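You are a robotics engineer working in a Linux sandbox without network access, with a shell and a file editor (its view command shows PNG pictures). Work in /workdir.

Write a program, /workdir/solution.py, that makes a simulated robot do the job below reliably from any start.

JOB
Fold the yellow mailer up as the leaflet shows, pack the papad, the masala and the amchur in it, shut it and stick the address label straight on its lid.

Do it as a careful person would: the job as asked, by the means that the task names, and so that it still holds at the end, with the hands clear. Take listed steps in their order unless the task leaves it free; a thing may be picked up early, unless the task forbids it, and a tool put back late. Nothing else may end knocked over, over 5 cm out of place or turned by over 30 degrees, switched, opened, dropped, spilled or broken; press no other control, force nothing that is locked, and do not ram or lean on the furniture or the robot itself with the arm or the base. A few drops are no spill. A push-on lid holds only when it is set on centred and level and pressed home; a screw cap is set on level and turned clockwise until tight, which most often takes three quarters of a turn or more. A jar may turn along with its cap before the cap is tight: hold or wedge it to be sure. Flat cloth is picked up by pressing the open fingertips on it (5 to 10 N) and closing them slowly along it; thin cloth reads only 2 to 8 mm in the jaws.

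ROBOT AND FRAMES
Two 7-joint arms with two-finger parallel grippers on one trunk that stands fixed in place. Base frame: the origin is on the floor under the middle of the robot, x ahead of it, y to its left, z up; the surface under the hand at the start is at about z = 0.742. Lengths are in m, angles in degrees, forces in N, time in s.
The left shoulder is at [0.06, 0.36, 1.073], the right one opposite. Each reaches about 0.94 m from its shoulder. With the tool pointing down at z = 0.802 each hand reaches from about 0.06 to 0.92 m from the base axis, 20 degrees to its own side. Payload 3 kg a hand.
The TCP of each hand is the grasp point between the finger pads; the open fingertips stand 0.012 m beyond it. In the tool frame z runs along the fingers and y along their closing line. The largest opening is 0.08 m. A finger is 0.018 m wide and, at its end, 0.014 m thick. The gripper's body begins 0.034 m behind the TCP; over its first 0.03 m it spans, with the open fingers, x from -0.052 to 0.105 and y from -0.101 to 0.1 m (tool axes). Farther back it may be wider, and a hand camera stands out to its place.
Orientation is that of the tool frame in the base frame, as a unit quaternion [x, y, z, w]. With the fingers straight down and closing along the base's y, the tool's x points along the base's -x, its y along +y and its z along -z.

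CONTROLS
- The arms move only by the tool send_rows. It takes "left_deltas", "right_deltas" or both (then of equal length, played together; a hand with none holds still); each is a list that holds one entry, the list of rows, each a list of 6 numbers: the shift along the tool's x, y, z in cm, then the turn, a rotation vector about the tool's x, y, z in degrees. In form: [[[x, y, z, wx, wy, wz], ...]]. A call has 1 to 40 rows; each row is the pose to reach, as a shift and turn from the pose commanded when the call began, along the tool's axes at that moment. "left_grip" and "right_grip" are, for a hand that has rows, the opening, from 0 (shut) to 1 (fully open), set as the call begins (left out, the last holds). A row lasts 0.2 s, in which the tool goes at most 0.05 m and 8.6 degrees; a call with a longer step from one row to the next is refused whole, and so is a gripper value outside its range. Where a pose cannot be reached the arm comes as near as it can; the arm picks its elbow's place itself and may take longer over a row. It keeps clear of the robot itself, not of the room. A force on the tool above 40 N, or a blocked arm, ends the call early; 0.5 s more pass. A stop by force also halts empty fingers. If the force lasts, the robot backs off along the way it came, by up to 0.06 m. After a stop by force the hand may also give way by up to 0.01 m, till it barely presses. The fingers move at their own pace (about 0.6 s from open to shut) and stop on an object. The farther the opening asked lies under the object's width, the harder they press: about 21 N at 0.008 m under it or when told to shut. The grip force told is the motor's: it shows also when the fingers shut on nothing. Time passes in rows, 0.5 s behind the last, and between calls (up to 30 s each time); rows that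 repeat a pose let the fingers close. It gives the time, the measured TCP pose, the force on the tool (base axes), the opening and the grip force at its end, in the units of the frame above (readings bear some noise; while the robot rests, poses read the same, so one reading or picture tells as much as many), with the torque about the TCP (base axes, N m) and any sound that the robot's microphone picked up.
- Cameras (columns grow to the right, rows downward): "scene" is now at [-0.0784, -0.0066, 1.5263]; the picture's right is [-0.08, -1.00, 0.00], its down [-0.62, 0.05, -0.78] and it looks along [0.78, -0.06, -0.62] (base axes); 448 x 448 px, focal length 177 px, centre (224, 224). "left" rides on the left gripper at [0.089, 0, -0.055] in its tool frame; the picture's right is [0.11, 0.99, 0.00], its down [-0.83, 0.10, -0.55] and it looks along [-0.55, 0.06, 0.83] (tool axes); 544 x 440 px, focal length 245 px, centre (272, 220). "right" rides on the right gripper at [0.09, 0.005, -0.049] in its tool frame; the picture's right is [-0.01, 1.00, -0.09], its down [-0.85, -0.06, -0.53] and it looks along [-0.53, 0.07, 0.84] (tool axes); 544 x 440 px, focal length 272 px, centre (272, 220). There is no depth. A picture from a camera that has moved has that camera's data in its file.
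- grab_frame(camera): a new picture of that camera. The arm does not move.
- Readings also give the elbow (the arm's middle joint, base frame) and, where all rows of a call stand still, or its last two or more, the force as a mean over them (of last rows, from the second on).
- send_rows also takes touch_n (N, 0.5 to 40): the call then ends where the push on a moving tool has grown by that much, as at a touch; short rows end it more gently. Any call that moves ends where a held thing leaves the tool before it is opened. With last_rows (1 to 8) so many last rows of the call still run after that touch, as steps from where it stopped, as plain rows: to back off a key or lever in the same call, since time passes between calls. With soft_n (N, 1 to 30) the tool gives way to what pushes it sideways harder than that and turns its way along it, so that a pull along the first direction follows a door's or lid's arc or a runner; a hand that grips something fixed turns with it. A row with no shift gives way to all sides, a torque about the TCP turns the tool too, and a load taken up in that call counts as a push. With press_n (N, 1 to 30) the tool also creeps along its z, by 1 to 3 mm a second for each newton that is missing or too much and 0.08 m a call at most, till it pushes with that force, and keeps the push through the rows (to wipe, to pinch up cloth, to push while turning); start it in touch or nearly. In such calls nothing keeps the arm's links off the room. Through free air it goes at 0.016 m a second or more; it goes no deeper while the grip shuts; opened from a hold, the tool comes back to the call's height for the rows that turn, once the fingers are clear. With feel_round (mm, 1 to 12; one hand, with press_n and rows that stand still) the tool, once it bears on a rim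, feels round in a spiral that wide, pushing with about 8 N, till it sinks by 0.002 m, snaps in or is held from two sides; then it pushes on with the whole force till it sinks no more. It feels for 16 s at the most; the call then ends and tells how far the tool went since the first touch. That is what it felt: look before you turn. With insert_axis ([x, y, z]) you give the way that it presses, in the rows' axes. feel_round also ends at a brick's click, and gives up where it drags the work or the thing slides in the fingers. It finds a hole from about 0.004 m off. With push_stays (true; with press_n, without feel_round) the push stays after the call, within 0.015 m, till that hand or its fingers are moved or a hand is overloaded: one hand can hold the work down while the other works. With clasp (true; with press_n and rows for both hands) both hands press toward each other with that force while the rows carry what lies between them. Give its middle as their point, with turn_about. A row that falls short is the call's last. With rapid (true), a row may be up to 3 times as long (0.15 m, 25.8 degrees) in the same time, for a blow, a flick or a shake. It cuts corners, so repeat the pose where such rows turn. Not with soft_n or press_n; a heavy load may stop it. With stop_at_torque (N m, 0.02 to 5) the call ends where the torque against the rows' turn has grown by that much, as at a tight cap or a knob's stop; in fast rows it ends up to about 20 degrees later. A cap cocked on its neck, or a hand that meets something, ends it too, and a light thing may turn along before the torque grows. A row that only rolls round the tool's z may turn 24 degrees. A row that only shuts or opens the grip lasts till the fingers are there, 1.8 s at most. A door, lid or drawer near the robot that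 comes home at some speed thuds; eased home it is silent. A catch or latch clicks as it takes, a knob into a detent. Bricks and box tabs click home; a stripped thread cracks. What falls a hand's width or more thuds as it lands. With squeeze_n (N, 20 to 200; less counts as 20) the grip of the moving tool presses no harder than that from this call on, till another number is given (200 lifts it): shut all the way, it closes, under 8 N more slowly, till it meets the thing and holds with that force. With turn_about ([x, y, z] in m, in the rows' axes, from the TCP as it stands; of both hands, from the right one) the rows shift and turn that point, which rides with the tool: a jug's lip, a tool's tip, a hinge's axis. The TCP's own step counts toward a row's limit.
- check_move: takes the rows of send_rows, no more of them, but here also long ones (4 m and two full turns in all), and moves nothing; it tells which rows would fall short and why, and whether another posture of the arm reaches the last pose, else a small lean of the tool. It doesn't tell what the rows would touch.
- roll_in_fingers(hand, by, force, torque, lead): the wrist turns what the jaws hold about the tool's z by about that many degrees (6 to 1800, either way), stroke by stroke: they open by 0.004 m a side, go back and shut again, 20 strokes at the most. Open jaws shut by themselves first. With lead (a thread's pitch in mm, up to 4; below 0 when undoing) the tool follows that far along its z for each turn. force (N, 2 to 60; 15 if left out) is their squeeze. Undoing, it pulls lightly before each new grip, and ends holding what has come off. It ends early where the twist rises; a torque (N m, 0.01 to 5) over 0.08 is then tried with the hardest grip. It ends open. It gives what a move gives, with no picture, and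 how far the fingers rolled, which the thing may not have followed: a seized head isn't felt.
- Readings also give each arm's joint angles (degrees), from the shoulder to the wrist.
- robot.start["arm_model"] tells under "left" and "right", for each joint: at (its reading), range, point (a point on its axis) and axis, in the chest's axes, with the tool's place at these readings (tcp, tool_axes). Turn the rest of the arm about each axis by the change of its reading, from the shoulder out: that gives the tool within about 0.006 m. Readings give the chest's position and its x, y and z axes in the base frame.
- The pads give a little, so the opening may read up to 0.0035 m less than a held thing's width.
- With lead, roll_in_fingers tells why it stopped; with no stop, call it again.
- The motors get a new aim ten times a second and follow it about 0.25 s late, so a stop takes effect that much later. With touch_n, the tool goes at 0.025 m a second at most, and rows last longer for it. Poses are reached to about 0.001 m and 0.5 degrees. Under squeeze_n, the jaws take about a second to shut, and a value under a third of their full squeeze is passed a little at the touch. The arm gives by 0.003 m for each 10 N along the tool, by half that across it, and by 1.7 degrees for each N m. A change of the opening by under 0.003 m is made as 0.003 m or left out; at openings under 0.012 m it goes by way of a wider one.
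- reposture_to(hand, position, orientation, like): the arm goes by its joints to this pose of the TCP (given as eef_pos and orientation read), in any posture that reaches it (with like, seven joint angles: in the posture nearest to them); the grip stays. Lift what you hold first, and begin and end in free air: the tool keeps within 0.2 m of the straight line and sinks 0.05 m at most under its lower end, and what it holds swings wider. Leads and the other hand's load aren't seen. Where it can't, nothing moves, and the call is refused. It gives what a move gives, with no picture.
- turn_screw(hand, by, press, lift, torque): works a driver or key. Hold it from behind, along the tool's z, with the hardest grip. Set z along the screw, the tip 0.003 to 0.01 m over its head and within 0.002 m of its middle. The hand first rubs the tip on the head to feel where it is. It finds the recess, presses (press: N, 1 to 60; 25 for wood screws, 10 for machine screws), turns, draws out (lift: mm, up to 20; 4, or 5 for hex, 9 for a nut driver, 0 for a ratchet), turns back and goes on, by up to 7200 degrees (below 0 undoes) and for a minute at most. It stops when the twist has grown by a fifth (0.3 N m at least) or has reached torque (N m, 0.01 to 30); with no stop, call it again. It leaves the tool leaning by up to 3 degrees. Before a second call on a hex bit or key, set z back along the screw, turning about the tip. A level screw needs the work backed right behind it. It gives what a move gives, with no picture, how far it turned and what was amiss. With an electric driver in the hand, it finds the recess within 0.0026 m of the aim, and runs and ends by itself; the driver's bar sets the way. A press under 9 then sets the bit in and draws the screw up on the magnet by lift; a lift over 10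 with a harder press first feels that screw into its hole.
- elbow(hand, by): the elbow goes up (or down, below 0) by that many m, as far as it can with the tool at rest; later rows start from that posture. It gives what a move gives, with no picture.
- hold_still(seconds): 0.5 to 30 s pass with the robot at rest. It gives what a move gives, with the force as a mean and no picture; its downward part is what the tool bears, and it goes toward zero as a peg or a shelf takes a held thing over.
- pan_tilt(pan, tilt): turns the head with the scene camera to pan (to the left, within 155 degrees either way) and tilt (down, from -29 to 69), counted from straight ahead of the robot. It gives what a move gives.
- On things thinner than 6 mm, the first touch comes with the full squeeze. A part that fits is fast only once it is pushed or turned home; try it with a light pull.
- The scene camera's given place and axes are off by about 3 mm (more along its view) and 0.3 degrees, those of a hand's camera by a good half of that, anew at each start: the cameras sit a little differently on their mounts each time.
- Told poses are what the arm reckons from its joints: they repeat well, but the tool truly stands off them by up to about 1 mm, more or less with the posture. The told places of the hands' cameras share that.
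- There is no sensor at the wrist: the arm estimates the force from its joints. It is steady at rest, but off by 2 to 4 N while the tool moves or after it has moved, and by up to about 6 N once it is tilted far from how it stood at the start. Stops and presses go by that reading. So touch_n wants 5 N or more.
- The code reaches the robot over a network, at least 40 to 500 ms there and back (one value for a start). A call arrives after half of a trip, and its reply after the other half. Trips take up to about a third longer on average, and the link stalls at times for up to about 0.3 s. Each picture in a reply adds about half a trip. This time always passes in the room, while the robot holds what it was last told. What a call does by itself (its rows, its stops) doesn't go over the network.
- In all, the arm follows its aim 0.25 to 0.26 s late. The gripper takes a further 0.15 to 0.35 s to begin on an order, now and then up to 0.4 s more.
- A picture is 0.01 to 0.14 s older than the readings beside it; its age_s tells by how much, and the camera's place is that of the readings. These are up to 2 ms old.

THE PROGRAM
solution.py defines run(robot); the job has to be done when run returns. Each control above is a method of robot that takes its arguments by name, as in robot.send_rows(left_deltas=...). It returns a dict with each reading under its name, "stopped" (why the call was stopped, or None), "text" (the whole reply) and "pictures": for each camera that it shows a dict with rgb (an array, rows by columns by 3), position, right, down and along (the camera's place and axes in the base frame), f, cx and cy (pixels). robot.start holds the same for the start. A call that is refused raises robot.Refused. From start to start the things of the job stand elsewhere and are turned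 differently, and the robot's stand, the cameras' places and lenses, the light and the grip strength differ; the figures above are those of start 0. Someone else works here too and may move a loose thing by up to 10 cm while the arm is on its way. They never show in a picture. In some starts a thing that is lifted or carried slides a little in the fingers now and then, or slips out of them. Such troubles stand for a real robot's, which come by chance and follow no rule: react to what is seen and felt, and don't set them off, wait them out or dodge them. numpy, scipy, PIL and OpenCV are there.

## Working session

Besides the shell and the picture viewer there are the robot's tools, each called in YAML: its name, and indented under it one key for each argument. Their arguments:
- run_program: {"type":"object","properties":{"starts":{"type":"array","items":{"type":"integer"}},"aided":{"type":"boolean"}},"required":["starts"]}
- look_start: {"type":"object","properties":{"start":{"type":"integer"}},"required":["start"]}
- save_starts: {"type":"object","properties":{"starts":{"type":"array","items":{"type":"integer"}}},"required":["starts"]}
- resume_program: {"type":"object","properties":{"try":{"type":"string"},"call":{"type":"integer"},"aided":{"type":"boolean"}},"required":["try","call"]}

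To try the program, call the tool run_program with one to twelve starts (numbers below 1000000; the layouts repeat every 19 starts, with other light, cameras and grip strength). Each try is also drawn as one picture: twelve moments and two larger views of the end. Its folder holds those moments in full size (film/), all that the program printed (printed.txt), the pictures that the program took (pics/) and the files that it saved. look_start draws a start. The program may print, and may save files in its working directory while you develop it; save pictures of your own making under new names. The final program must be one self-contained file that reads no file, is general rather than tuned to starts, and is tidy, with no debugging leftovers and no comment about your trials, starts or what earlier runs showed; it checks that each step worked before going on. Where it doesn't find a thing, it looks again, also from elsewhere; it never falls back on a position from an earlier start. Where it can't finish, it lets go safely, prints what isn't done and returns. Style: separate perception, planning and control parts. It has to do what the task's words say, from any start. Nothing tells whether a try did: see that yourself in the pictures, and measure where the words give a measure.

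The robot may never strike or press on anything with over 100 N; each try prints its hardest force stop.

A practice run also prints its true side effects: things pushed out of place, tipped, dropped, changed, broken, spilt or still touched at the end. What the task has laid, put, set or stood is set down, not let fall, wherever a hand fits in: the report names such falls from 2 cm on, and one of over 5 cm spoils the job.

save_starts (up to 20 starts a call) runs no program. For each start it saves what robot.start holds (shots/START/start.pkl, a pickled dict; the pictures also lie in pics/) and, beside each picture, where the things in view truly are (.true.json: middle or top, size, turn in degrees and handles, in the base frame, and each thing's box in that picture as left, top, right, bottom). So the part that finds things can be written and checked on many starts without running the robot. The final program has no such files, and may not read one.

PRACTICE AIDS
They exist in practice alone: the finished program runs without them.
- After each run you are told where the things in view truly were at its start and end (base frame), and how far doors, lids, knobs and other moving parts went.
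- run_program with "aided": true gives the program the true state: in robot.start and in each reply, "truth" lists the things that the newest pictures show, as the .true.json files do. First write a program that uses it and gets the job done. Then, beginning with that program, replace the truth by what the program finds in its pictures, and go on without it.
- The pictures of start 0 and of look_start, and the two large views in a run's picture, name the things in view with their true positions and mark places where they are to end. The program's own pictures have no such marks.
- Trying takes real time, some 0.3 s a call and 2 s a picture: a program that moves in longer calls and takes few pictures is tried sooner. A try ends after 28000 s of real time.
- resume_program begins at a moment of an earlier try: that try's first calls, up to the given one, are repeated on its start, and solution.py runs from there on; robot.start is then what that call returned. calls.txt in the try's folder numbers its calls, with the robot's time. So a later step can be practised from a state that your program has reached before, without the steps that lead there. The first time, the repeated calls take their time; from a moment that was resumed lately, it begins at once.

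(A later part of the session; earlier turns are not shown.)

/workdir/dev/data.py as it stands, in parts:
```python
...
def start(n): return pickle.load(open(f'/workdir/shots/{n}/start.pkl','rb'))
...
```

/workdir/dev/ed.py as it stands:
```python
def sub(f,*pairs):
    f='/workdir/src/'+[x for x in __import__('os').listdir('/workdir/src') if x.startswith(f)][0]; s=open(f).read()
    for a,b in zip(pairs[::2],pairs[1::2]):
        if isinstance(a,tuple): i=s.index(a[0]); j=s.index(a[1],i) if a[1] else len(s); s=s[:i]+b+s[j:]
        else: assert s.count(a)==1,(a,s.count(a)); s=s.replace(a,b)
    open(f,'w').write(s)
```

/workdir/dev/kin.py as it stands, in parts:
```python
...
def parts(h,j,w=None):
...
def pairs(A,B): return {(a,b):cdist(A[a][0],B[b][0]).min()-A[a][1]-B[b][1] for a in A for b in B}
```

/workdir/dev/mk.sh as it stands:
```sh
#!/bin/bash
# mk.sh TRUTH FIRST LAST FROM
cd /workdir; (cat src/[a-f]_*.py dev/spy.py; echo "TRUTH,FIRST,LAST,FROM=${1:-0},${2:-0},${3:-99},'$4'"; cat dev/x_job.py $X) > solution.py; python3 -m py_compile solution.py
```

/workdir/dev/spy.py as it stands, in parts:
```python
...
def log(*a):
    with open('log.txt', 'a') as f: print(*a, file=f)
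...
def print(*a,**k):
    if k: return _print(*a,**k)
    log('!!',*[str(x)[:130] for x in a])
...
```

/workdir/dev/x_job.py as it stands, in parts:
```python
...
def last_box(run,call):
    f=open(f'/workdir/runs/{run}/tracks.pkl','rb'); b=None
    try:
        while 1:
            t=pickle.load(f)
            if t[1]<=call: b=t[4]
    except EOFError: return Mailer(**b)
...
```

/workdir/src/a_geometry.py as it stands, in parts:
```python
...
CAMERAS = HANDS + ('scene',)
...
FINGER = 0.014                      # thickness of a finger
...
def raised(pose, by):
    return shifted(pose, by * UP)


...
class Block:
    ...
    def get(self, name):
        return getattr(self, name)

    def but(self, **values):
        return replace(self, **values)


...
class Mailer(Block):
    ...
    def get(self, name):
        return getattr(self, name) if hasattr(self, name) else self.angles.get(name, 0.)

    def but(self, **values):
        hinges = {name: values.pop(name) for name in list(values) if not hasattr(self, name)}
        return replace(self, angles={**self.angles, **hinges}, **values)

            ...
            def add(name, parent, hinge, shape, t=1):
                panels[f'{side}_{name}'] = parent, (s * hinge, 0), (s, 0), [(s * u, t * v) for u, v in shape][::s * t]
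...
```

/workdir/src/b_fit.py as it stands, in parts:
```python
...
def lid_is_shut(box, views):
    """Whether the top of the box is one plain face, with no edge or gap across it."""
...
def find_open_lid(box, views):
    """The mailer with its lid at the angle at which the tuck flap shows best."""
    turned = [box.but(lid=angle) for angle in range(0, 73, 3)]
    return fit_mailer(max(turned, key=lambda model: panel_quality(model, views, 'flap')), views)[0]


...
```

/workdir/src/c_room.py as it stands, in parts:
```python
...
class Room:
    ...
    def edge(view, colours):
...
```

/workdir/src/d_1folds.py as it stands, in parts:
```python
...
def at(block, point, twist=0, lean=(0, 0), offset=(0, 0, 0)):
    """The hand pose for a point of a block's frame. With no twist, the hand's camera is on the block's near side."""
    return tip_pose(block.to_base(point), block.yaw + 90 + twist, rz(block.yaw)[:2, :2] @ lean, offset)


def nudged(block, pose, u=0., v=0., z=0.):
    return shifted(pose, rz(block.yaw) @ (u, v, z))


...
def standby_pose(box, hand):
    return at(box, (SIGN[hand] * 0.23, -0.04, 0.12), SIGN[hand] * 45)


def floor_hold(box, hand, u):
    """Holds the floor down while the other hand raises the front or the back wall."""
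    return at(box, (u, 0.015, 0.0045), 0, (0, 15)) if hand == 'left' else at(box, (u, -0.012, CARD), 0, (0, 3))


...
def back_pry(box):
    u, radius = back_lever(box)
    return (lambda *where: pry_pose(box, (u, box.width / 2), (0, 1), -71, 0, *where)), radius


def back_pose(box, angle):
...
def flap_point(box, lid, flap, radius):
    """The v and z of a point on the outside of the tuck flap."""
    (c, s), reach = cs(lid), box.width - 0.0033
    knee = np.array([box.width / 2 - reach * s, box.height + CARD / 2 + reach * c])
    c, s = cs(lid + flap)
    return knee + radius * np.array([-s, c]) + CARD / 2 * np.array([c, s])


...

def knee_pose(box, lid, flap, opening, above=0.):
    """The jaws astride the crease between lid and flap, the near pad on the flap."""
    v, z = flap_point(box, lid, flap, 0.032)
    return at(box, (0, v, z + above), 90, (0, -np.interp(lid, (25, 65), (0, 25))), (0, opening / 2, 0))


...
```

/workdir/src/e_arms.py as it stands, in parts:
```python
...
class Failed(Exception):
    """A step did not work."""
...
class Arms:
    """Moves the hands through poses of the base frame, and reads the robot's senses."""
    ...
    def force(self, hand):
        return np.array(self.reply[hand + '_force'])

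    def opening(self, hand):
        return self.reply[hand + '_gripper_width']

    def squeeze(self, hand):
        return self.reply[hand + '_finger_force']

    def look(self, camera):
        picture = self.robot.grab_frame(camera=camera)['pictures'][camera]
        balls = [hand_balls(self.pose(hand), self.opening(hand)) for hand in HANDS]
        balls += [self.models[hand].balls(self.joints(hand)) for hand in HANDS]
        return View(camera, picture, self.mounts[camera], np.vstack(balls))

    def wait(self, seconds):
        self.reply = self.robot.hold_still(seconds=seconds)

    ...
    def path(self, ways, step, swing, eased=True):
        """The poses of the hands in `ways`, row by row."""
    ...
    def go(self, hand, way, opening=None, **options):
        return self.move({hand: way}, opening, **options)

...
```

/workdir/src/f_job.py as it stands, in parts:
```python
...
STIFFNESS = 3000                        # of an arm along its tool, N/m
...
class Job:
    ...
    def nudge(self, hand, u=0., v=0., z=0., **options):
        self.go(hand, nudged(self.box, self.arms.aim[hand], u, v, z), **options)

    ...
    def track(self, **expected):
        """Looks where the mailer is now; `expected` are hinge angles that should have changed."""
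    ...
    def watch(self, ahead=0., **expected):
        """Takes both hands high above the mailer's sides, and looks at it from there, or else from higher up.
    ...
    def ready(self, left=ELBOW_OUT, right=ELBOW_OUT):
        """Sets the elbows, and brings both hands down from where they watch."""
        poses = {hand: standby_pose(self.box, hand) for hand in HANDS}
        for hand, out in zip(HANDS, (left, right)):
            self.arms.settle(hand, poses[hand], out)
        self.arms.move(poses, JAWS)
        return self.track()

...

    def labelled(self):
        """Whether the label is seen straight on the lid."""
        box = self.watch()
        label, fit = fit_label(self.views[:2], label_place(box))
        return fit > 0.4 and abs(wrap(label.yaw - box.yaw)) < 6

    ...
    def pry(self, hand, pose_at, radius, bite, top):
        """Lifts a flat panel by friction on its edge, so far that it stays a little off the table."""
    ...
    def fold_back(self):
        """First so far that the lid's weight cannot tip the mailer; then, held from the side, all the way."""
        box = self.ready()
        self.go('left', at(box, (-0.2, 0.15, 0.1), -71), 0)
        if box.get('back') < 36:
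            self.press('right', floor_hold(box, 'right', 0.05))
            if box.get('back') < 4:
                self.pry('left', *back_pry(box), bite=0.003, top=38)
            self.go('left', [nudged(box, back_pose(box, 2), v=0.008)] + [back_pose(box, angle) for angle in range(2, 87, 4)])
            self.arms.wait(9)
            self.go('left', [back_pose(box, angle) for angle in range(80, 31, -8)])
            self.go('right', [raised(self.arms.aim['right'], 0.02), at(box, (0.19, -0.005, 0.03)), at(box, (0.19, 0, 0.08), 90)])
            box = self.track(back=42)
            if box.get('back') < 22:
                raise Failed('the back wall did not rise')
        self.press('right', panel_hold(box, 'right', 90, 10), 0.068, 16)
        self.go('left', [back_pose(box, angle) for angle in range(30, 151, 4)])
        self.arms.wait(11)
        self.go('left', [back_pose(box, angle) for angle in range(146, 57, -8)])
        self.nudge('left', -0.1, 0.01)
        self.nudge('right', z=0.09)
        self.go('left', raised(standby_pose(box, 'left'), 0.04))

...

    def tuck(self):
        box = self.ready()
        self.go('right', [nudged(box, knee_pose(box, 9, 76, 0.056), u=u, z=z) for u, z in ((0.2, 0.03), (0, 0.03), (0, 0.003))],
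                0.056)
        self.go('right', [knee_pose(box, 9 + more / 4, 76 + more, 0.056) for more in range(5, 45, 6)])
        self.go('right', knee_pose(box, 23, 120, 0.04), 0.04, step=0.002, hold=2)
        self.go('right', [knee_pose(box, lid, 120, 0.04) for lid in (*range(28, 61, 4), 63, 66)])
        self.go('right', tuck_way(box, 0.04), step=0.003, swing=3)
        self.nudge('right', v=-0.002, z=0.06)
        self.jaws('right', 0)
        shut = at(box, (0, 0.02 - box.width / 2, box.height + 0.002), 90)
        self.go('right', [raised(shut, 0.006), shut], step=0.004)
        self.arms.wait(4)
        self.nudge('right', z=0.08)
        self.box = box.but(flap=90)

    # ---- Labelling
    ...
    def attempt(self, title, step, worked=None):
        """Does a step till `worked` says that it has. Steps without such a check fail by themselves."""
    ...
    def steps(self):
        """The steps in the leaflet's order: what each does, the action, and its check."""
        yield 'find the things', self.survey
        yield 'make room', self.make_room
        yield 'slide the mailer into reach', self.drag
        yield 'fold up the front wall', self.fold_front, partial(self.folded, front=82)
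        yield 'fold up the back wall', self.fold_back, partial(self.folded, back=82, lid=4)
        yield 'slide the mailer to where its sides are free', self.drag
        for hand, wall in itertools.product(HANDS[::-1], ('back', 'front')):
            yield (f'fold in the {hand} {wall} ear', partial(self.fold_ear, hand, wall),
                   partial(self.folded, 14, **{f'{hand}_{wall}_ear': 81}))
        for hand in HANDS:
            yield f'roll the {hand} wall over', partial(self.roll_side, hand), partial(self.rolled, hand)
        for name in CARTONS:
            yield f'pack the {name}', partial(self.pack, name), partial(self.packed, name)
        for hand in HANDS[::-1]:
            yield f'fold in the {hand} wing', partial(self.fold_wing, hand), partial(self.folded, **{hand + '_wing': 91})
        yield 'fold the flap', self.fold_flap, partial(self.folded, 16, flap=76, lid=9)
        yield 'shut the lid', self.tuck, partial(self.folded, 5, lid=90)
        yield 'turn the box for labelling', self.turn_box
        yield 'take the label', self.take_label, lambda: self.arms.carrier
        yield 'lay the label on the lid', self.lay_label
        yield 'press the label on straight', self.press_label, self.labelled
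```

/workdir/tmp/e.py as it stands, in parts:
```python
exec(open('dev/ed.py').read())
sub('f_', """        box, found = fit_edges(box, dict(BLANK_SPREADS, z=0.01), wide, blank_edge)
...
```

```bash
cd /workdir && cat > tmp/bk.py <<'E'
import sys,json,glob; sys.path.insert(0,'/workdir/dev')
from kin import *
for d in sorted(glob.glob('/workdir/runs/07[34]_start*')):
    try: R=[json.loads(l) for l in open(d+'/raw.jsonl')]
    except Exception: continue
    for r in R:
        if r.get('where',[''])[0].startswith('fold_back+8') and 'left_joint angles' in r:
            jl,jr=np.array(r['left_joint angles']),np.array(r['right_joint angles'])
            P=pairs(parts('left',jl,r['left_gripper_width']),parts('right',jr,r['right_gripper_width']))
            print(d[-12:],r['n'],jl.round().astype(int),jr.round().astype(int),np.round(r['right_eef_pos'][:2],2),*[f'{a}/{b}:{P[a,b]*1000:.0f}' for a,b in sorted(P,key=P.get)[:2]],r['stopped'] or '')
            break
E
python3 tmp/bk.py | cut -c1-250; python3 - <<'E'
import json
R=[json.loads(l) for l in open('/workdir/runs/074_start43/raw.jsonl')]
for r in R[143:146]: print({k:v for k,v in r.items() if k not in('truth','args','text') and 'chest' not in k})
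E
```

```text
/073_start21 131 [-46  66  71 117 -49  44 -27] [-13  46  39 119 -49  36  45] [ 0.54 -0.09] fing/body:71 fing/belly:82 
/073_start22 107 [-56  66  75 119 -45  54 -43] [ -3  49  40 114 -49  39  64] [0.51 0.  ] fing/body:70 fing/belly:81 
/073_start29 131 [-48  63  74 126 -52  40 -18] [-16  41  40 129 -54  31  51] [ 0.49 -0.11] fing/body:72 fing/belly:83 
/073_start30 198 [-39  66  70 109 -46  45 -26] [-14  48  38 113 -47  39  36] [ 0.58 -0.11] fing/body:69 fing/belly:80 
/073_start34 196 [-59  53  75 141 -55  28  -6] [-13  40  42 128 -52  34  40] [ 0.48 -0.08] fing/body:74 fing/belly:85 
/073_start36 154 [-51  64  76 123 -46  49 -35] [-14  39  42 131 -52  32  66] [ 0.46 -0.08] fing/body:76 fing/belly:87 
/073_start38 154 [-36  64  70 109 -48  41 -15] [-22  49  42 113 -51  42  28] [ 0.6  -0.16] fing/body:77 fing/belly:89 
s/073_start4 133 [-72  57  79 142 -47  38 -28] [ -1  45  40 120 -50  36  55] [0.46 0.  ] fing/body:80 fing/belly:92 
/073_start41 107 [-57  67  76 119 -46  54 -43] [ -3  48  40 114 -48  39  64] [0.51 0.  ] fing/body:70 fing/belly:81 
s/073_start7 141 [-50  64  74 122 -50  43 -21] [-12  44  39 121 -50  35  46] [ 0.52 -0.08] fing/body:74 fing/belly:85 
/074_start28 146 [-29  64  69 110 -48  40 -16] [-28  40  40 130 -54  32  37] [ 0.53 -0.21] fing/body:71 fing/belly:82 
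/074_start32 182 [-43  68  66  98 -43  46 -26] [  0  82  56  57 -62  70  15] [ 0.73 -0.01] fing/body:66 fing/belly:77 
/074_start34 165 [-59  53  75 141 -55  28  -4] [-13  40  42 128 -52  34  40] [ 0.48 -0.08] fing/body:73 fing/belly:84 
/074_start38 145 [-36  64  70 110 -48  41 -15] [-22  49  42 113 -51  42  28] [ 0.6  -0.16] fing/body:75 fing/belly:87 
/074_start39 131 [-55  66  76 118 -46  52 -38] [ -5  48  40 113 -47  39  56] [ 0.53 -0.02] fing/body:75 fing/belly:87 
s/074_start4 143 [-72  56  79 142 -47  37 -28] [ -2  45  40 121 -50  36  55] [0.46 0.  ] fing/body:80 fing/belly:92 
/074_start43 145 [-43  71  68 100 -44  53 -33] [-10  45  40 118 -48  38  50] [ 0.53 -0.06] body/body:118 body/belly:129 stopped in row 17 (right hand): the force on the tool passed its limit at 40 N (the readings are from after the stop); the command
/074_start44 109 [-50  64  74 129 -54  40 -20] [-17  40  41 133 -57  30  58] [ 0.46 -0.11] fing/body:72 fing/belly:84 
/074_start46 146 [-60  66  75 118 -44  58 -52] [  5  52  39 107 -47  41  69] [0.5  0.06] fing/body:68 fing/belly:78 
/074_start50 107 [-49  65  74 123 -48  47 -33] [-14  41  42 130 -54  32  64] [ 0.47 -0.08] fing/body:71 fing/belly:82 
/074_start54 116 [-51  67  73 108 -43  55 -40] [  0  55  38  98 -44  46  46] [0.59 0.01] fing/body:71 fing/belly:82 
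/074_start56 141 [-46  66  73 114 -46  47 -30] [-12  46  40 116 -48  39  46] [ 0.55 -0.08] fing/body:66 fing/belly:76 
{'n': 144, 'call': 'send_rows', 'where': ['pry+7', 'fold_back+7'], 'stopped': None, 'time': 279.2, 'left_eef_pos': [0.7243, 0.1569, 0.7967], 'left_orientation': [0.482, 0.876, 0.004, 0.007], 'left_force': [-2.0, -0.8, -1.7], 'left_ft_torque': [-0.21, -0.2, 0.16], 'left_gripper_width': 0.0, 'left_finger_force': 21.1, 'left_joint angles': [-23.2, 63.3, 51.9, 87.9, -57.1, 57.1, -11.8], 'left_elbow': [0.366, 0.4199, 1.169], 'right_eef_pos': [0.5274, -0.0557, 0.7594], 'right_orientation': [-0.118, 0.993, -0.004, -0.023], 'right_force': [-3.1, -1.3, 14.4], 'right_ft_torque': [-0.2, -0.05, 0.06], 'right_gripper_width': 0.0801, 'right_finger_force': 0.0, 'right_joint angles': [-9.5, 45.4, 40.2, 118.0, -48.2, 37.6, 50.4], 'right_elbow': [0.334, -0.3521, 1.2502], "left joints allow a turn about the tool's z of": [200.0, -180.0], 'head pan, tilt': [-0.3, 50.0]}
{'n': 145, 'call': 'send_rows', 'where': ['fold_back+8'], 'stopped': 'stopped in row 17 (right hand): the force on the tool passed its limit at 40 N (the readings are from after the stop); the commanded pose is now the measured one', 'time': 283.2, 'left_eef_pos': [0.6773, 0.148, 0.8462], 'left_orientation': [0.542, 0.803, -0.235, 0.078], 'left_force': [1.0, 0.4, -1.0], 'left_ft_torque': [-0.14, -0.01, 0.0], 'left_gripper_width': 0.0, 'left_finger_force': 21.7, 'left_joint angles': [-43.2, 71.4, 68.5, 100.1, -44.3, 53.4, -33.3], 'left_elbow': [0.338, 0.516, 1.1451], 'right_eef_pos': [0.5273, -0.0556, 0.7609], 'right_orientation': [-0.122, 0.992, -0.003, -0.023], 'right_force': [-0.5, 1.5, 3.1], 'right_ft_torque': [-0.18, 0.09, 0.04], 'right_gripper_width': 0.0798, 'right_finger_force': 0.1, 'right_joint angles':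 [-9.6, 45.2, 40.3, 118.2, -48.1, 37.6, 50.1], 'right_elbow': [0.3341, -0.3522, 1.2509], "left joints allow a turn about the tool's z of": [180.0, -200.0], 'head pan, tilt': [-0.3, 50.0], 'stops so far': '1, the hardest at 40 N', 'stopped in row 17 (right hand)': 'the force on the tool passed its limit at 40 N (the readings are from after the stop); the commanded pose is now the measured one'}
{'n': 146, 'call': 'send_rows', 'where': ['withdraw+6'], 'stopped': 'stopped in row 3 (right hand): the force on the tool passed its limit at 40 N (the readings are from after the stop); the commanded pose is now the measured one', 'time': 284.5, 'left_eef_pos': [0.6764, 0.147, 0.8652], 'left_orientation': [0.542, 0.803, -0.235, 0.077], 'left_force': [-0.1, -1.7, 0.1], 'left_ft_torque': [-0.17, 0.09, 0.21], 'left_gripper_width': 0.0, 'left_finger_force': 20.9, 'left_joint angles': [-43.8, 69.6, 69.7, 100.7, -42.8, 54.3, -33.1], 'left_elbow': [0.334, 0.516, 1.1561], 'right_eef_pos': [0.5273, -0.0554, 0.7596], 'right_orientation': [-0.12, 0.992, -0.004, -0.023], 'right_force': [1.9, 2.7, 0.6], 'right_ft_torque': [-0.2, 0.06, 0.0], 'right_gripper_width': 0.0801, 'right_finger_force': 0.1, 'right_joint angles': [-9.4, 45.4, 40.2, 118.0, -48.1, 37.6, 50.2], 'right_elbow': [0.334, -0.3521, 1.25], "left joints allow a turn about the tool's z of": [180.0, -190.0], 'head pan, tilt': [-0.3, 50.0], 'stops so far': '2, the hardest at 40 N', 'stopped in row 3 (right hand)': 'the force on the tool passed its limit at 40 N (the readings are from after the stop); the commanded pose is now the measured one'}
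```

```bash
cd /workdir && sed -n 1,200p runs/074_start43/log.txt | tail -32 | cut -c1-170; cat runs/074_start43/printed.txt | tail -5 | cut -c1-250; sed -n 140,150p runs/074_start43/calls.txt | cut -c1-260; for s in 32:182 54:116 56:141 38:145; do python3 dev/calls.py 074_${s%:*} $((${s#*:}-2)) $((${s#*:}+2)) lr | cut -c1-160; done
```

```text
== 1 @26 t=49 make_room
== 2 @68 t=130 drag
[72] watch -0.8,-0.6,0.1 q0.91
[84] watch -1.5,-0.2,0.0 q0.88
[94] watch -0.9,-0.4,-0.3 q0.91
== 3 @94 t=181 fold_front
[100] ready -1.3,-0.3,-0.2 q0.83
  table -1.2
  edge -0.3
[113] fold_front -0.6,-0.9,-0.2 q0.94 fr=11/10
[122] fold_front -0.9,-0.4,-0.7 q0.72
[131] watch -1.8,0.0,0.4 q0.80 fr=82/82
== 4 @131 t=251 fold_back
[136] ready -1.6,0.3,0.6 q0.74
  table -0.8
  edge 2.3
[145] STOP ['fold_back+8'] in row 17 (right hand): the force on the tool passed its limit at 4
!! While trying to fold up the back wall: stopped in row 17 (right hand): the force on the tool passed its limit at 40 N (the reading
[146] STOP ['withdraw+6'] in row 3 (right hand): the force on the tool passed its limit at 40
[153] watch -1.5,-1.4,-0.3 q0.74 tilt 7 fr=83/93 ba=-0/-0 li=0/0
[157] ready -2.4,-4.4,-0.4 q0.62 tilt 7
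  table -0.8
  edge 2.3
[172] fold_back -0.8,-0.4,0.3 q0.48 tilt 10 ba=10/-1
!! While trying to fold up the back wall: the back wall did not rise
[180] watch -2.1,-1.8,0.1 q0.69 tilt 10 fr=83/95 ba=-3/-3 li=3/3
[185] ready -3.3,-6.9,0.0 q0.54 tilt 10 rbe=0/4
  table -0.9
  edge 2.8
!! While trying to fold up the back wall: the mailer is not where it was
[208] watch -1.7,-1.5,-0.2 q0.66 tilt 12 fr=83/96 ba=-4/-4 li=5/5
FAILED fold up the back wall
140 269.8 s send_rows
141 271.3 s send_rows
142 272.2 s send_rows
143 276.1 s send_rows
144 279.2 s send_rows
145 283.2 s send_rows
146 284.5 s send_rows
147 287.0 s send_rows
148 289.7 s send_rows
149 292.4 s send_rows
150 293.3 s send_rows
L/2 85.6 W/2 52.4 H 55.1
180 pry+5 l:-100.1,177.7,87.6 F-2,3,-1 w0.0/27 r:50.0,-11.4,2.8 F1,-5,13 w80.1/0 b=28 f=83 llw=6 l=13
181 pry+7 l:-98.6,222.7,40.2 F-1,1,-1 w0.0/27 r:50.2,-11.1,2.8 F1,-5,13 w80.1/0 b=8 llw=-0 l=0
182 fold_back+8 l:-93.9,77.7,126.6 F-1,1,-2 w0.0/26 r:50.1,-11.0,2.8 F1,-4,12 w80.1/0 b=79 llw=3 l=9
183 wait+1 l:-93.8,77.6,126.7 F-2,1,-2 w0.0/27 r:50.1,-10.8,2.8 F1,-4,12 w80.1/0
184 fold_back+10 l:-96.5,185.4,67.3 F-2,-2,0 w0.0/27 r:50.1,-10.9,2.8 F1,-4,12 w80.1/0 b=42 llw=2 l=1
L/2 81.6 W/2 56.0 H 58.4
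114 pry+5 l:-96.7,189.3,92.5 F-2,1,-3 w0.0/28 r:49.8,-11.5,3.5 F2,-3,12 w79.9/0 b=27 f=84 llw=5 l=14
115 pry+7 l:-95.4,236.6,41.6 F0,-3,-2 w0.0/28 r:49.8,-11.4,3.5 F2,-3,12 w79.9/0 b=7 llw=0 l=0
116 fold_back+8 l:-90.4,81.9,136.6 F-2,-1,-2 w0.0/28 r:49.6,-11.5,3.5 F2,-3,12 w79.9/0 b=79 llw=2 l=9
117 wait+1 l:-90.4,81.9,136.7 F-3,-1,-2 w0.0/28 r:49.6,-11.3,3.5 F2,-3,12 w79.9/0
118 fold_back+10 l:-92.5,197.2,72.6 F-2,-3,0 w0.0/28 r:49.6,-11.3,3.5 F2,-3,12 w79.9/1 b=41 l=1
L/2 82.2 W/2 53.2 H 53.9
139 pry+5 l:-97.2,179.2,86.2 F-2,5,-1 w0.0/25 r:49.6,-11.5,2.9 F1,-5,15 w79.7/0 b=28 f=83 llw=6 l=13
140 pry+7 l:-95.3,224.3,39.5 F-1,0,-0 w0.0/26 r:49.7,-11.3,3.0 F0,-4,14 w79.7/0 b=8 llw=0 l=0
141 fold_back+8 l:-91.0,78.3,126.7 F-2,2,-1 w0.0/25 r:49.6,-11.3,3.0 F1,-5,15 w79.7/0 b=79 llw=3 l=9
142 wait+1 l:-91.0,78.3,126.7 F-3,2,-1 w0.0/26 r:49.6,-11.2,3.0 F1,-4,14 w79.7/1
143 fold_back+10 l:-93.3,186.1,67.1 F-2,1,0 w0.0/25 r:49.5,-11.2,3.0 F0,-4,14 w79.7/0 b=42 l=1
L/2 94.5 W/2 52.8 H 63.1
143 pry+5 l:-109.5,185.5,90.1 F-1,4,-1 w0.0/16 r:49.8,-11.3,2.6 F2,-6,14 w79.9/0 b=29 f=84 llw=7 l=12
144 pry+7 l:-108.5,231.4,39.9 F-1,-2,-1 w0.0/16 r:49.9,-11.1,2.6 F2,-6,14 w79.9/0 b=8 llw=-1 l=0
145 fold_back+8 l:-102.9,78.6,135.6 F-0,2,2 w0.0/16 r:50.0,-11.0,2.6 F2,-5,14 w79.9/0 b=79 llw=3 l=9
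146 wait+1 l:-103.3,78.3,135.1 F-1,1,2 w0.0/17 r:49.7,-10.9,2.8 F2,-5,14 w79.9/0
147 fold_back+10 l:-105.3,192.9,71.5 F-1,-1,0 w0.0/17 r:49.8,-10.9,2.8 F2,-4,14 w79.9/0 b=41 llw=1 l=1
```

View /workdir/runs/074_start43/film.png

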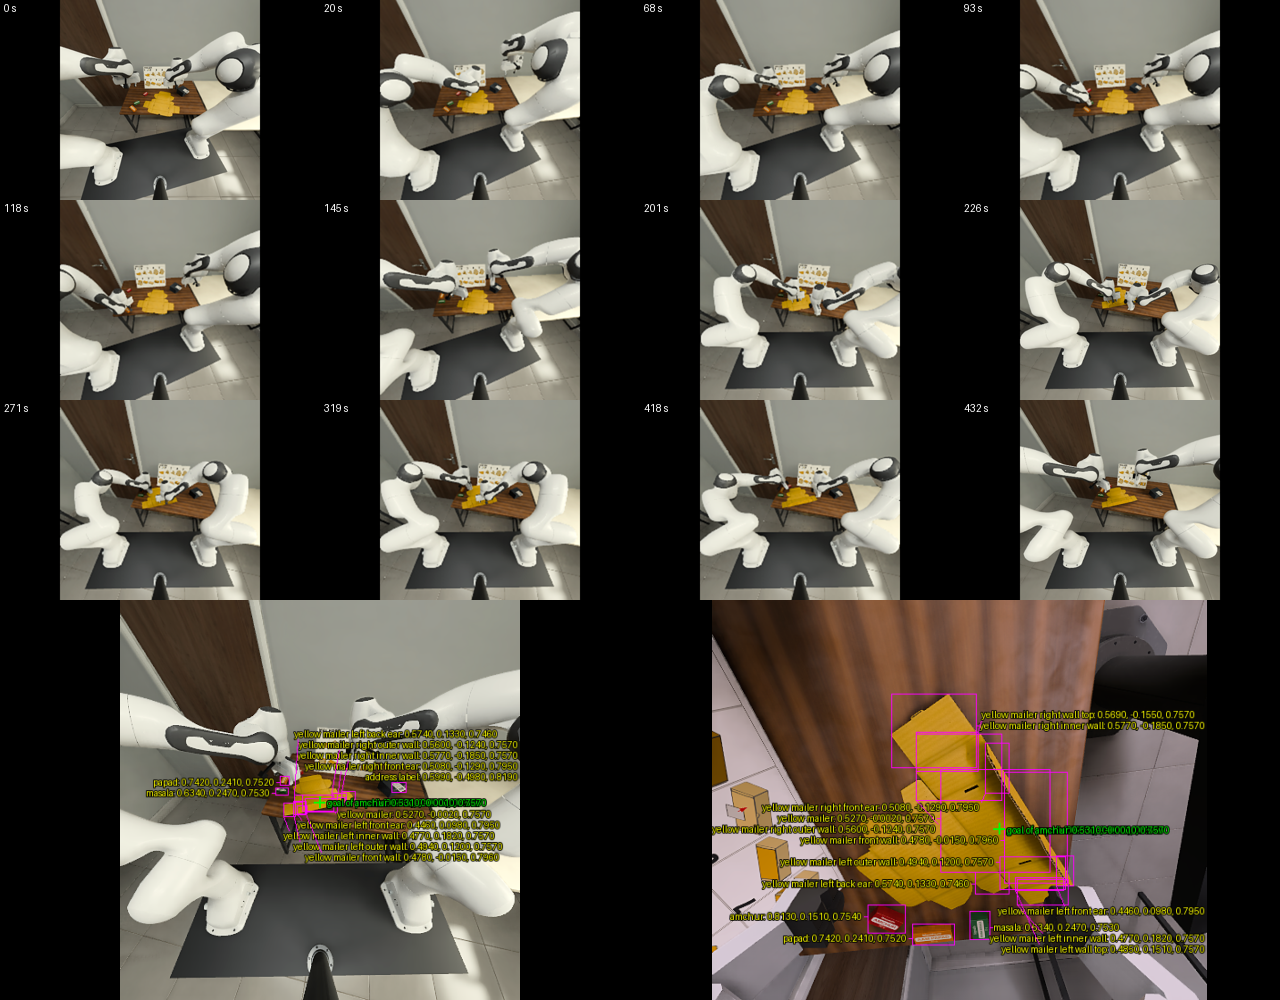

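```bash
cd /workdir && grep -h STOP runs/07*/log.txt | grep -v survey | sed -E 's/\[[0-9]+\] STOP //; s/in row [0-9]+//' | cut -c1-100 | sort | uniq -c | sort -rn | head -30; cat dev/spy.py | head -50
cat > tmp/x1.py <<'E'
def custom(job):
    job.box=box=last_box('074_start43',144); a=job.arms
    a.aim['right']=raised(floor_hold(box,'right',0.05),-18/STIFFNESS)
    job.go('left',[nudged(box,back_pose(box,2),v=0.008)]+[back_pose(box,k) for k in range(2,27,4)])
    for k in range(30,56,2):
        try: job.go('left',back_pose(box,k))
        except Failed as e: log('stop',e); break
        log(k,a.force('left'),a.force('right'),a.opening('right'),a.squeeze('right'))
        if k in (34,40): [a.look(c) for c in CAMERAS]
    [a.look(c) for c in CAMERAS]
E
X=tmp/x1.py dev/mk.sh 0 4 99 074_start43
```

```text
     16 ['tuck+7']  (right hand): the held thing left the tool; the commanded 
     13 ['clicks+3', 'lock+14']  (right hand): the held thing left the tool; the commanded 
      9 ['clicks+3', 'lock+14']  (left hand): the held thing left the tool; the commanded p
      4 ['roll_side+11']  (left hand): the held thing left the tool; the commanded p
      3 ['take+13', 'park+2']  (left hand): the force on the tool changed by as much as w
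      3 ['slide+6', 'drag+8']  (right hand): the force on the tool passed its limit at 4
      3 ['clicks+3', 'lock+15']  (right hand): the held thing left the tool; the commanded 
      2 ['slide+11', 'drag+9']  (right hand): the force on the tool passed its limit at 40
      2 ['slide+11', 'drag+8']  (right hand): the force on the tool passed its limit at 4
      2 ['clicks+3', 'lock+15']  (right hand): the force on the tool passed its limit at 40
      2 ['clicks+3', 'lock+15']  (right hand): the force on the tool passed its limit at 4
      2 ['clicks+3', 'lock+15']  (left hand): the held thing left the tool; the commanded p
      1 ['withdraw+9']  (right hand): the held thing left the tool; the commanded
      1 ['withdraw+6']  (right hand): the force on the tool passed its limit at 40
      1 ['tuck+7']  (right hand): the held thing left the tool; the commanded
      1 ['swing_ear+8', 'fold_ear+11']  (right hand): the force on the tool passed its limit at 4
      1 ['swing_ear+4', 'fold_ear+15']  (right hand): the force on the tool passed its limit at 65
      1 ['swing_ear+4', 'fold_ear+15']  (right hand): the force on the tool passed its limit at 40
      1 ['swing_ear+4', 'fold_ear+15']  (right hand): the force on the tool passed its limit at 4
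      1 ['stick_label+15']  (right hand): the force on the tool passed its limit at 40
      1 ['slide+11', 'drag+9']  (right hand): the force on the tool passed its limit at 4
      1 ['set_down+2', 'park+3']  (left hand): the held thing left the tool; the commanded 
      1 ['roll_side+11']  (right hand): the held thing left the tool; the commanded 
      1 ['roll_side+10']  (right hand): the force on the tool passed its limit at 51
      1 ['roll_side+10']  (right hand): the force on the tool passed its limit at 49
      1 ['roll_side+10']  (left hand): the force on the tool passed its limit at 50 
      1 ['press+1', 'fold_back+4']  (right hand): the force on the tool passed its limit at 5
      1 ['press+1', 'fold_back+4']  (right hand): the force on the tool passed its limit at 4
      1 ['park+2', 'make_room+4']  (left hand): the held thing left the tool; the commanded p
      1 ['pack+6']  (right hand): the force on the tool passed its limit at 53

# ---- development only
import json, pickle, sys
def log(*a):
    with open('log.txt', 'a') as f: print(*a, file=f)
_print=print
def print(*a,**k):
    if k: return _print(*a,**k)
    log('!!',*[str(x)[:130] for x in a])
class Spy:
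    def __init__(s, robot):
        s.r = robot; s.start = robot.start; s.Refused = robot.Refused; s.n = 0; s.T = {}; s.see(s.start)
    def see(s, r):
        s.fresh = set()
        for t in r.get('truth', []):
            k = t['name'].replace('yellow mailer ', ''); s.T[k] = {**t, 'n': s.n}; s.fresh.add(k)
    def __getattr__(s, name):
        def call(**k):
            s.n += 1; r = getattr(s.r, name)(**k); s.see(r)
            f = sys._getframe(1); where = []
            while f and f.f_code.co_name != 'run':
                if f.f_code.co_name not in ('move', 'go', 'look', '<listcomp>', 'nudge', 'jaws', 'attempt'): where.append(f'{f.f_code.co_name}+{f.f_lineno-f.f_code.co_firstlineno}')
                f = f.f_back
            with open('raw.jsonl', 'a') as f: f.write(json.dumps({'n': s.n, 'call': name, 'where': where, **{a: v for a, v in r.items() if a not in ('pictures', 'text')}}) + '\n')
            if r.get('stopped'): log(f'[{s.n}] STOP', where[:2], r['stopped'][8:75])
            for a, v in r.items():
                if 'out of reach' in a or a in ('heard',): log(f'[{s.n}] ##', where[:2], a[:24], str(v)[:150])
            return r
        return call
    def block(s, name):
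        t = s.T[name]; return Block(*t['centre'][:2], t['foot_top_z'][0], t['yaw'], *t['size'])
```

resume_program:
  try: "074_start43"
  call: 144
  aided: true

```text
start 43: the program ran to its end; ended at 299 s after 24 calls; force stops 0; side effects: parcel is still touched; parcel left dust is still touched; parcel right side is still touched; picture: runs/075_start43/film.png
truly, at the start (base frame, m): yellow mailer middle [0.464, -0.139, 0.745], turned -114.0 degrees; papad middle [0.498, 0.193, 0.752], turned -143.0 degrees; yellow mailer inside top [0.468, -0.141, 0.747], turned -114.0 degrees; masala middle [0.576, 0.148, 0.753], turned -70.0 degrees; amchur middle [0.711, 0.032, 0.754], turned 131.0 degrees; address label middle [0.599, -0.498, 0.819], turned -63.0 degrees; yellow mailer right back ear middle [0.491, -0.28, 0.745], turned to 0.0 degrees (shut 90.0, open 0.0); yellow mailer right lid wing middle [0.571, -0.304, 0.745], turned to 0.0 degrees (shut 90.0, open 0.0); yellow mailer back wall middle [0.54, -0.173, 0.745], turned to -0.0 degrees (shut 90.0, open 0.0); yellow mailer right outer wall middle [0.413, -0.255, 0.745], turned to -0.0 degrees (shut 90.0, open 0.0); yellow mailer lid middle [0.615, -0.206, 0.745], turned to -0.0 degrees (shut 90.0, open 0.0); yellow mailer right wall top middle [0.399, -0.284, 0.745], turned to 0.0 degrees (shut 90.0, open 0.0); yellow mailer right inner wall middle [0.387, -0.313, 0.745], turned to 0.0 degrees (shut 90.0, open 0.0); yellow mailer tuck flap middle [0.686, -0.238, 0.745], turned to -0.0 degrees (shut 90.0, open 0.0); yellow mailer right front ear middle [0.341, -0.214, 0.745], turned to -0.0 degrees (shut 90.0, open 0.0); label feeder middle [0.64, -0.477, 0.781], turned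 -63.0 degrees
truly, at the end (base frame, m): yellow mailer middle [0.525, -0.002, 0.745], turned -76.0 degrees; papad middle [0.742, 0.241, 0.752], turned 169.0 degrees; yellow mailer inside top [0.529, -0.001, 0.747], turned -76.0 degrees; masala middle [0.634, 0.247, 0.753], turned -101.0 degrees; amchur middle [0.813, 0.151, 0.754], turned 124.0 degrees; address label middle [0.599, -0.498, 0.819], turned -63.0 degrees; yellow mailer left lid wing middle [0.618, 0.131, 0.832], turned to 2.7 degrees (shut 90.0, open 0.0); yellow mailer front wall middle [0.469, -0.016, 0.774], turned to 83.2 degrees (shut 90.0, open 0.0); yellow mailer right outer wall middle [0.556, -0.125, 0.745], turned to -0.0 degrees (shut 90.0, open 0.0); yellow mailer right front ear middle [0.497, -0.13, 0.773], turned to -1.1 degrees (shut 90.0, open 0.0); yellow mailer back wall middle [0.597, 0.016, 0.766], turned to 46.6 degrees (shut 90.0, open 0.0); yellow mailer right wall top middle [0.563, -0.156, 0.745], turned to 0.0 degrees (shut 90.0, open 0.0); yellow mailer tuck flap middle [0.687, 0.038, 0.896], turned to -0.0 degrees (shut 90.0, open 0.0); yellow mailer lid middle [0.645, 0.027, 0.831], turned to 9.9 degrees (shut 90.0, open 0.0); yellow mailer left back ear middle [0.568, 0.13, 0.765], turned to 0.0 degrees (shut 90.0, open 0.0); yellow mailer right inner wall middle [0.571, -0.187, 0.745], turned to -0.0 degrees (shut 90.0, open 0.0)
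truly, parts that move: yellow mailer right back ear turns from 90 (shut) to 0 (open) degrees: 0 at the start, 0 to 0 on the way, 0 at the end; yellow mailer right lid wing turns from 90 (shut) to 0 (open) degrees: 0 at the start, 0 to 0.1 on the way, 0.1 at the end; yellow mailer back wall turns from 90 (shut) to 0 (open) degrees: -0 at the start, -0 to 46.6 on the way, 46.6 at the end; yellow mailer right outer wall turns from 90 (shut) to 0 (open) degrees: -0 at the start, -0 to -0 on the way, -0 at the end; yellow mailer lid turns from 90 (shut) to 0 (open) degrees: -0 at the start, -0 to 12.6 on the way, 9.9 at the end; yellow mailer right wall top turns from 90 (shut) to 0 (open) degrees: 0 at the start, 0 to 0 on the way, 0 at the end; yellow mailer right inner wall turns from 90 (shut) to 0 (open) degrees: 0 at the start, 0 to 0 on the way, -0 at the end; yellow mailer tuck flap turns from 90 (shut) to 0 (open) degrees: -0 at the start, -0 to -0 on the way, -0 at the end
```

```bash
cd /workdir && cat runs/075_start43/log.txt | cut -c1-150; python3 dev/calls.py 075_43 1 24 lrj | cut -c1-200 | sed -n '1,3p;8,12p'; grep -l "press+1', 'fold_back+4" runs/07*/log.txt; grep -l "slide+6" runs/07*/log.txt
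```

```text
30 [ 1.3  2.1 -2.4] [-2.9 -1.9 14.7] 0.0801 0.0
32 [ 2.6  1.4 -1.2] [-3.2 -1.3 14.8] 0.0801 0.1
34 [ 1.6  2.1 -1.7] [-3.  -0.7 14.9] 0.0801 0.0
36 [ 3.6  0.3 -1.3] [-2.4 -0.5 13.9] 0.0801 0.0
38 [ 2.9  1.  -1.2] [-2.5 -0.2 13.8] 0.0801 0.1
40 [ 2.6  0.2 -0.3] [-2.5 -0.4 14. ] 0.0801 0.0
42 [ 1.8  1.8 -1.4] [-2.7 -0.3 14.4] 0.0801 0.0
44 [ 2.3  1.  -0.6] [-2.8 -0.5 14.5] 0.0801 0.0
46 [3.5 0.8 0.5] [-2.8 -1.2 14.8] 0.0801 0.0
48 [ 3.2  0.2 -1.3] [-2.6 -0.4 14.4] 0.0801 0.0
50 [ 2.8 -1.2 -1. ] [-2.6 -0.4 14.3] 0.0801 0.1
52 [ 2.7  0.3 -1.1] [-2.5 -0.5 14.1] 0.0801 0.1
54 [ 2.8  2.2 -0.3] [-2.7 -0.9 14.7] 0.0801 0.1
runs/071_start4/log.txt
runs/071_start6/log.txt
runs/070_start4/log.txtTraceback (most recent call last):
  File "/workdir/dev/calls.py", line 5, in <module>
    box=Mailer(**pickle.load(open(max(glob.glob(d+'/state*.pkl'),key=lambda f:int(f.split('state')[-1][:-4])),'rb'))['box']); T={}; last={}
                                  ~~~^^^^^^^^^^^^^^^^^^^^^^^^^^^^^^^^^^^^^^^^^^^^^^^^^^^^^^^^^^^^^^^^^^^^^^^^
ValueError: max() iterable argument is empty
```

```bash
cd /workdir && python3 - <<'E'
exec(open('dev/ed.py').read())
sub('f_','''            if box.get('back') < 4:
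                self.pry('left', *back_pry(box), bite=0.003, top=38)
            self.go('left', [nudged(box, back_pose(box, 2), v=0.008)] + [back_pose(box, angle) for angle in range(2, 87, 4)])
''','''            box = self.track(back=4)        # unless it is held down, a half creased blank rocks onto its lid
            if box.get('back') < 4:
                self.pry('left', *back_pry(box), bite=0.003, top=38)
            way = [back_pose(box, angle) for angle in range(2, 87, 4) if angle > box.get('back') - 8]
            self.go('left', [nudged(box, way[0], v=0.02, z=0.035), nudged(box, way[0], v=0.008)] + way)
''','''    def labelled(self):''','''    def shut(self):
        """Whether the lid is seen to stay down."""
        box = self.watch(lid=90)
        down = lid_is_shut(box, self.views)
        self.box = box.but(lid=90, flap=90) if down else find_open_lid(box.but(flap=76), self.views)
        return down

    def labelled(self):''','''        self.nudge('right', z=0.08)
        self.box = box.but(flap=90)
''','''        self.nudge('right', z=0.08)
''',"partial(self.folded, 5, lid=90)","self.shut",'''    def tuck(self):
        box = self.ready()
''','''    def reopen(self):
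        """Bends a half shut lid back till it stands upright again."""
        box = self.box
        way = [reopening_pose(box, lid) for lid in np.linspace(box.get('lid'), -25, 15)]
        self.go('right', [nudged(box, way[0], u, -0.015, z) for u, z in ((0.2, 0.04), (0, 0.04), (0, 0))] + way, 0)
        self.arms.wait(11)
        self.nudge('right', v=-0.09)
        self.go('right', raised(standby_pose(box, 'right'), 0.06))
        return self.watch(lid=9)

    def tuck(self):
        box = self.ready()
        if box.get('lid') > 16:
            box = self.reopen()
''')
sub('d_1','''def knee_pose(''','''def reopening_pose(box, lid):
    """The back of the shut fingers against the flap's edge."""
    v, z = flap_point(box, lid, 76, 0.9 * box.height)
    return at(box, (0, v, z - 0.015), 90, (0, -15), (0, -FINGER, 0))


def knee_pose(''')
E
cat > tmp/x1.py <<'E'
def custom(job):
    log('shut?',job.shut(),job.box.get('lid'),job.box.get('flap'))
    job.attempt('shut',job.tuck,job.shut); log('END')
E
X=tmp/x1.py dev/mk.sh 0 18 99 074_start4
```

```text
(no output)
```

resume_program:
  try: "074_start4"
  call: 529
  aided: true

```text
start 4: the program ran to its end; ended at 1163 s after 11 calls; force stops 2, the hardest at 54 N; side effects: none; picture: runs/076_start4/film.png
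truly, at the start (base frame, m): yellow mailer middle [0.449, -0.037, 0.738], turned -79.0 degrees; papad middle [0.577, 0.329, 0.745], turned -80.0 degrees; yellow mailer inside top [0.454, -0.036, 0.739], turned -79.0 degrees; masala middle [0.659, 0.22, 0.747], turned -43.0 degrees; amchur middle [0.477, 0.308, 0.747], turned 34.0 degrees; address label middle [0.526, -0.348, 0.812], turned -70.0 degrees; yellow mailer right outer wall middle [0.474, -0.163, 0.738], turned to -0.0 degrees (shut 90.0, open 0.0); yellow mailer right back ear middle [0.555, -0.135, 0.738], turned to 0.0 degrees (shut 90.0, open 0.0); yellow mailer right wall top middle [0.481, -0.198, 0.738], turned to -0.0 degrees (shut 90.0, open 0.0); yellow mailer right inner wall middle [0.487, -0.232, 0.738], turned to -0.0 degrees (shut 90.0, open 0.0); yellow mailer back wall middle [0.534, -0.02, 0.738], turned to -0.0 degrees (shut 90.0, open 0.0); yellow mailer right front ear middle [0.389, -0.168, 0.738], turned to -0.0 degrees (shut 90.0, open 0.0); yellow mailer right lid wing middle [0.639, -0.111, 0.738], turned to 0.0 degrees (shut 90.0, open 0.0); label feeder middle [0.569, -0.333, 0.774], turned -70.0 degrees; yellow mailer front wall middle [0.365, -0.053, 0.738], turned to -0.0 degrees (shut 90.0, open 0.0); yellow mailer lid middle [0.617, -0.004, 0.738], turned to -0.0 degrees (shut 90.0, open 0.0)
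truly, at the end (base frame, m): yellow mailer middle [0.514, 0.115, 0.738], turned -78.0 degrees; papad middle [0.591, 0.045, 0.748], turned 21.0 degrees; yellow mailer inside top [0.519, 0.116, 0.739], turned -78.0 degrees; masala middle [0.549, 0.144, 0.75], turned 21.0 degrees; amchur middle [0.567, 0.093, 0.75], turned 21.0 degrees; address label middle [0.526, -0.348, 0.812], turned -70.0 degrees; yellow mailer left outer wall middle [0.487, 0.241, 0.738], turned to 0.2 degrees (shut 90.0, open 0.0); yellow mailer left wall top middle [0.48, 0.276, 0.738], turned to -0.0 degrees (shut 90.0, open 0.0); yellow mailer left inner wall middle [0.472, 0.309, 0.738], turned to 0.0 degrees (shut 90.0, open 0.0); yellow mailer right inner wall middle [0.556, -0.079, 0.738], turned to 0.0 degrees (shut 90.0, open 0.0); yellow mailer right wall top middle [0.549, -0.045, 0.738], turned to -0.0 degrees (shut 90.0, open 0.0); yellow mailer left front ear middle [0.407, 0.212, 0.738], turned to 0.0 degrees (shut 90.0, open 0.0); yellow mailer left back ear middle [0.573, 0.247, 0.738], turned to 0.0 degrees (shut 90.0, open 0.0); yellow mailer right outer wall middle [0.541, -0.011, 0.738], turned to 0.0 degrees (shut 90.0, open 0.0); yellow mailer right back ear middle [0.622, 0.019, 0.738], turned to 0.0 degrees (shut 90.0, open 0.0); yellow mailer front wall middle [0.43, 0.097, 0.738], turned to 0.0 degrees (shut 90.0, open 0.0)
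truly, parts that move: yellow mailer right outer wall turns from 90 (shut) to 0 (open) degrees: -0 at the start, -0 to -0 on the way, 0 at the end; yellow mailer right back ear turns from 90 (shut) to 0 (open) degrees: 0 at the start, 0 to 0 on the way, 0 at the end; yellow mailer right wall top turns from 90 (shut) to 0 (open) degrees: -0 at the start, -0.1 to -0 on the way, -0 at the end; yellow mailer right inner wall turns from 90 (shut) to 0 (open) degrees: -0 at the start, -0 to -0 on the way, 0 at the end; yellow mailer back wall turns from 90 (shut) to 0 (open) degrees: -0 at the start, -0 to -0 on the way, 0 at the end; yellow mailer right front ear turns from 90 (shut) to 0 (open) degrees: -0 at the start, -0 to -0 on the way, 0 at the end; yellow mailer right lid wing turns from 90 (shut) to 0 (open) degrees: 0 at the start, 0 to 0 on the way, 0 at the end; yellow mailer front wall turns from 90 (shut) to 0 (open) degrees: -0 at the start, -0 to -0 on the way, 0 at the end
```

```bash
cd /workdir; cut -c1-170 runs/076_start4/log.txt; cp runs/074_start4/state18.pkl runs/076_start4/; python3 dev/calls.py 076_4 1 60 r | cut -c1-130
```

```text
FAILED the mailer is not where it was
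L/2 96.5 W/2 54.5 H 64.5
1 __init__+2 r:230.8,-41.8,104.5 F1,1,2 w79.5/0 M-41,-46 t0
2 watch+6 r:179.5,-33.1,270.2 F0,-2,-0 w79.5/0 M-41,-46 t0
6 watch+9 r:180.0,-32.5,370.3 F1,-0,-0 w79.5/0 M-41,-46 t0
```

```bash
cd /workdir && cat > tmp/x1.py <<'E'
_go=Arms.go; DONE=set()
def go_(s,hand,way,*a,**k):
    name=sys._getframe(1).f_code.co_name; n=len(np.atleast_2d(way)); r=int(abs(s.robot.start['left_eef_pos'][1])*1e4)
    if name=='fold_back' and name not in DONE and n>15:
        DONE.add(name); m=11+r%10; log('## cut at',2+4*(m-3)); _go(s,hand,way[:m],*a,**k); raise Failed('test')
    if name=='tuck' and name not in DONE and n==11:
        DONE.add(name); m=11-2*(r%3); log('## cut at',m); _go(s,hand,way[:m],*a,**k); raise Failed('test')
    return _go(s,hand,way,*a,**k)
Arms.go=go_
E
X=tmp/x1.py dev/mk.sh 0 0 99
```

```text
(no output)
```

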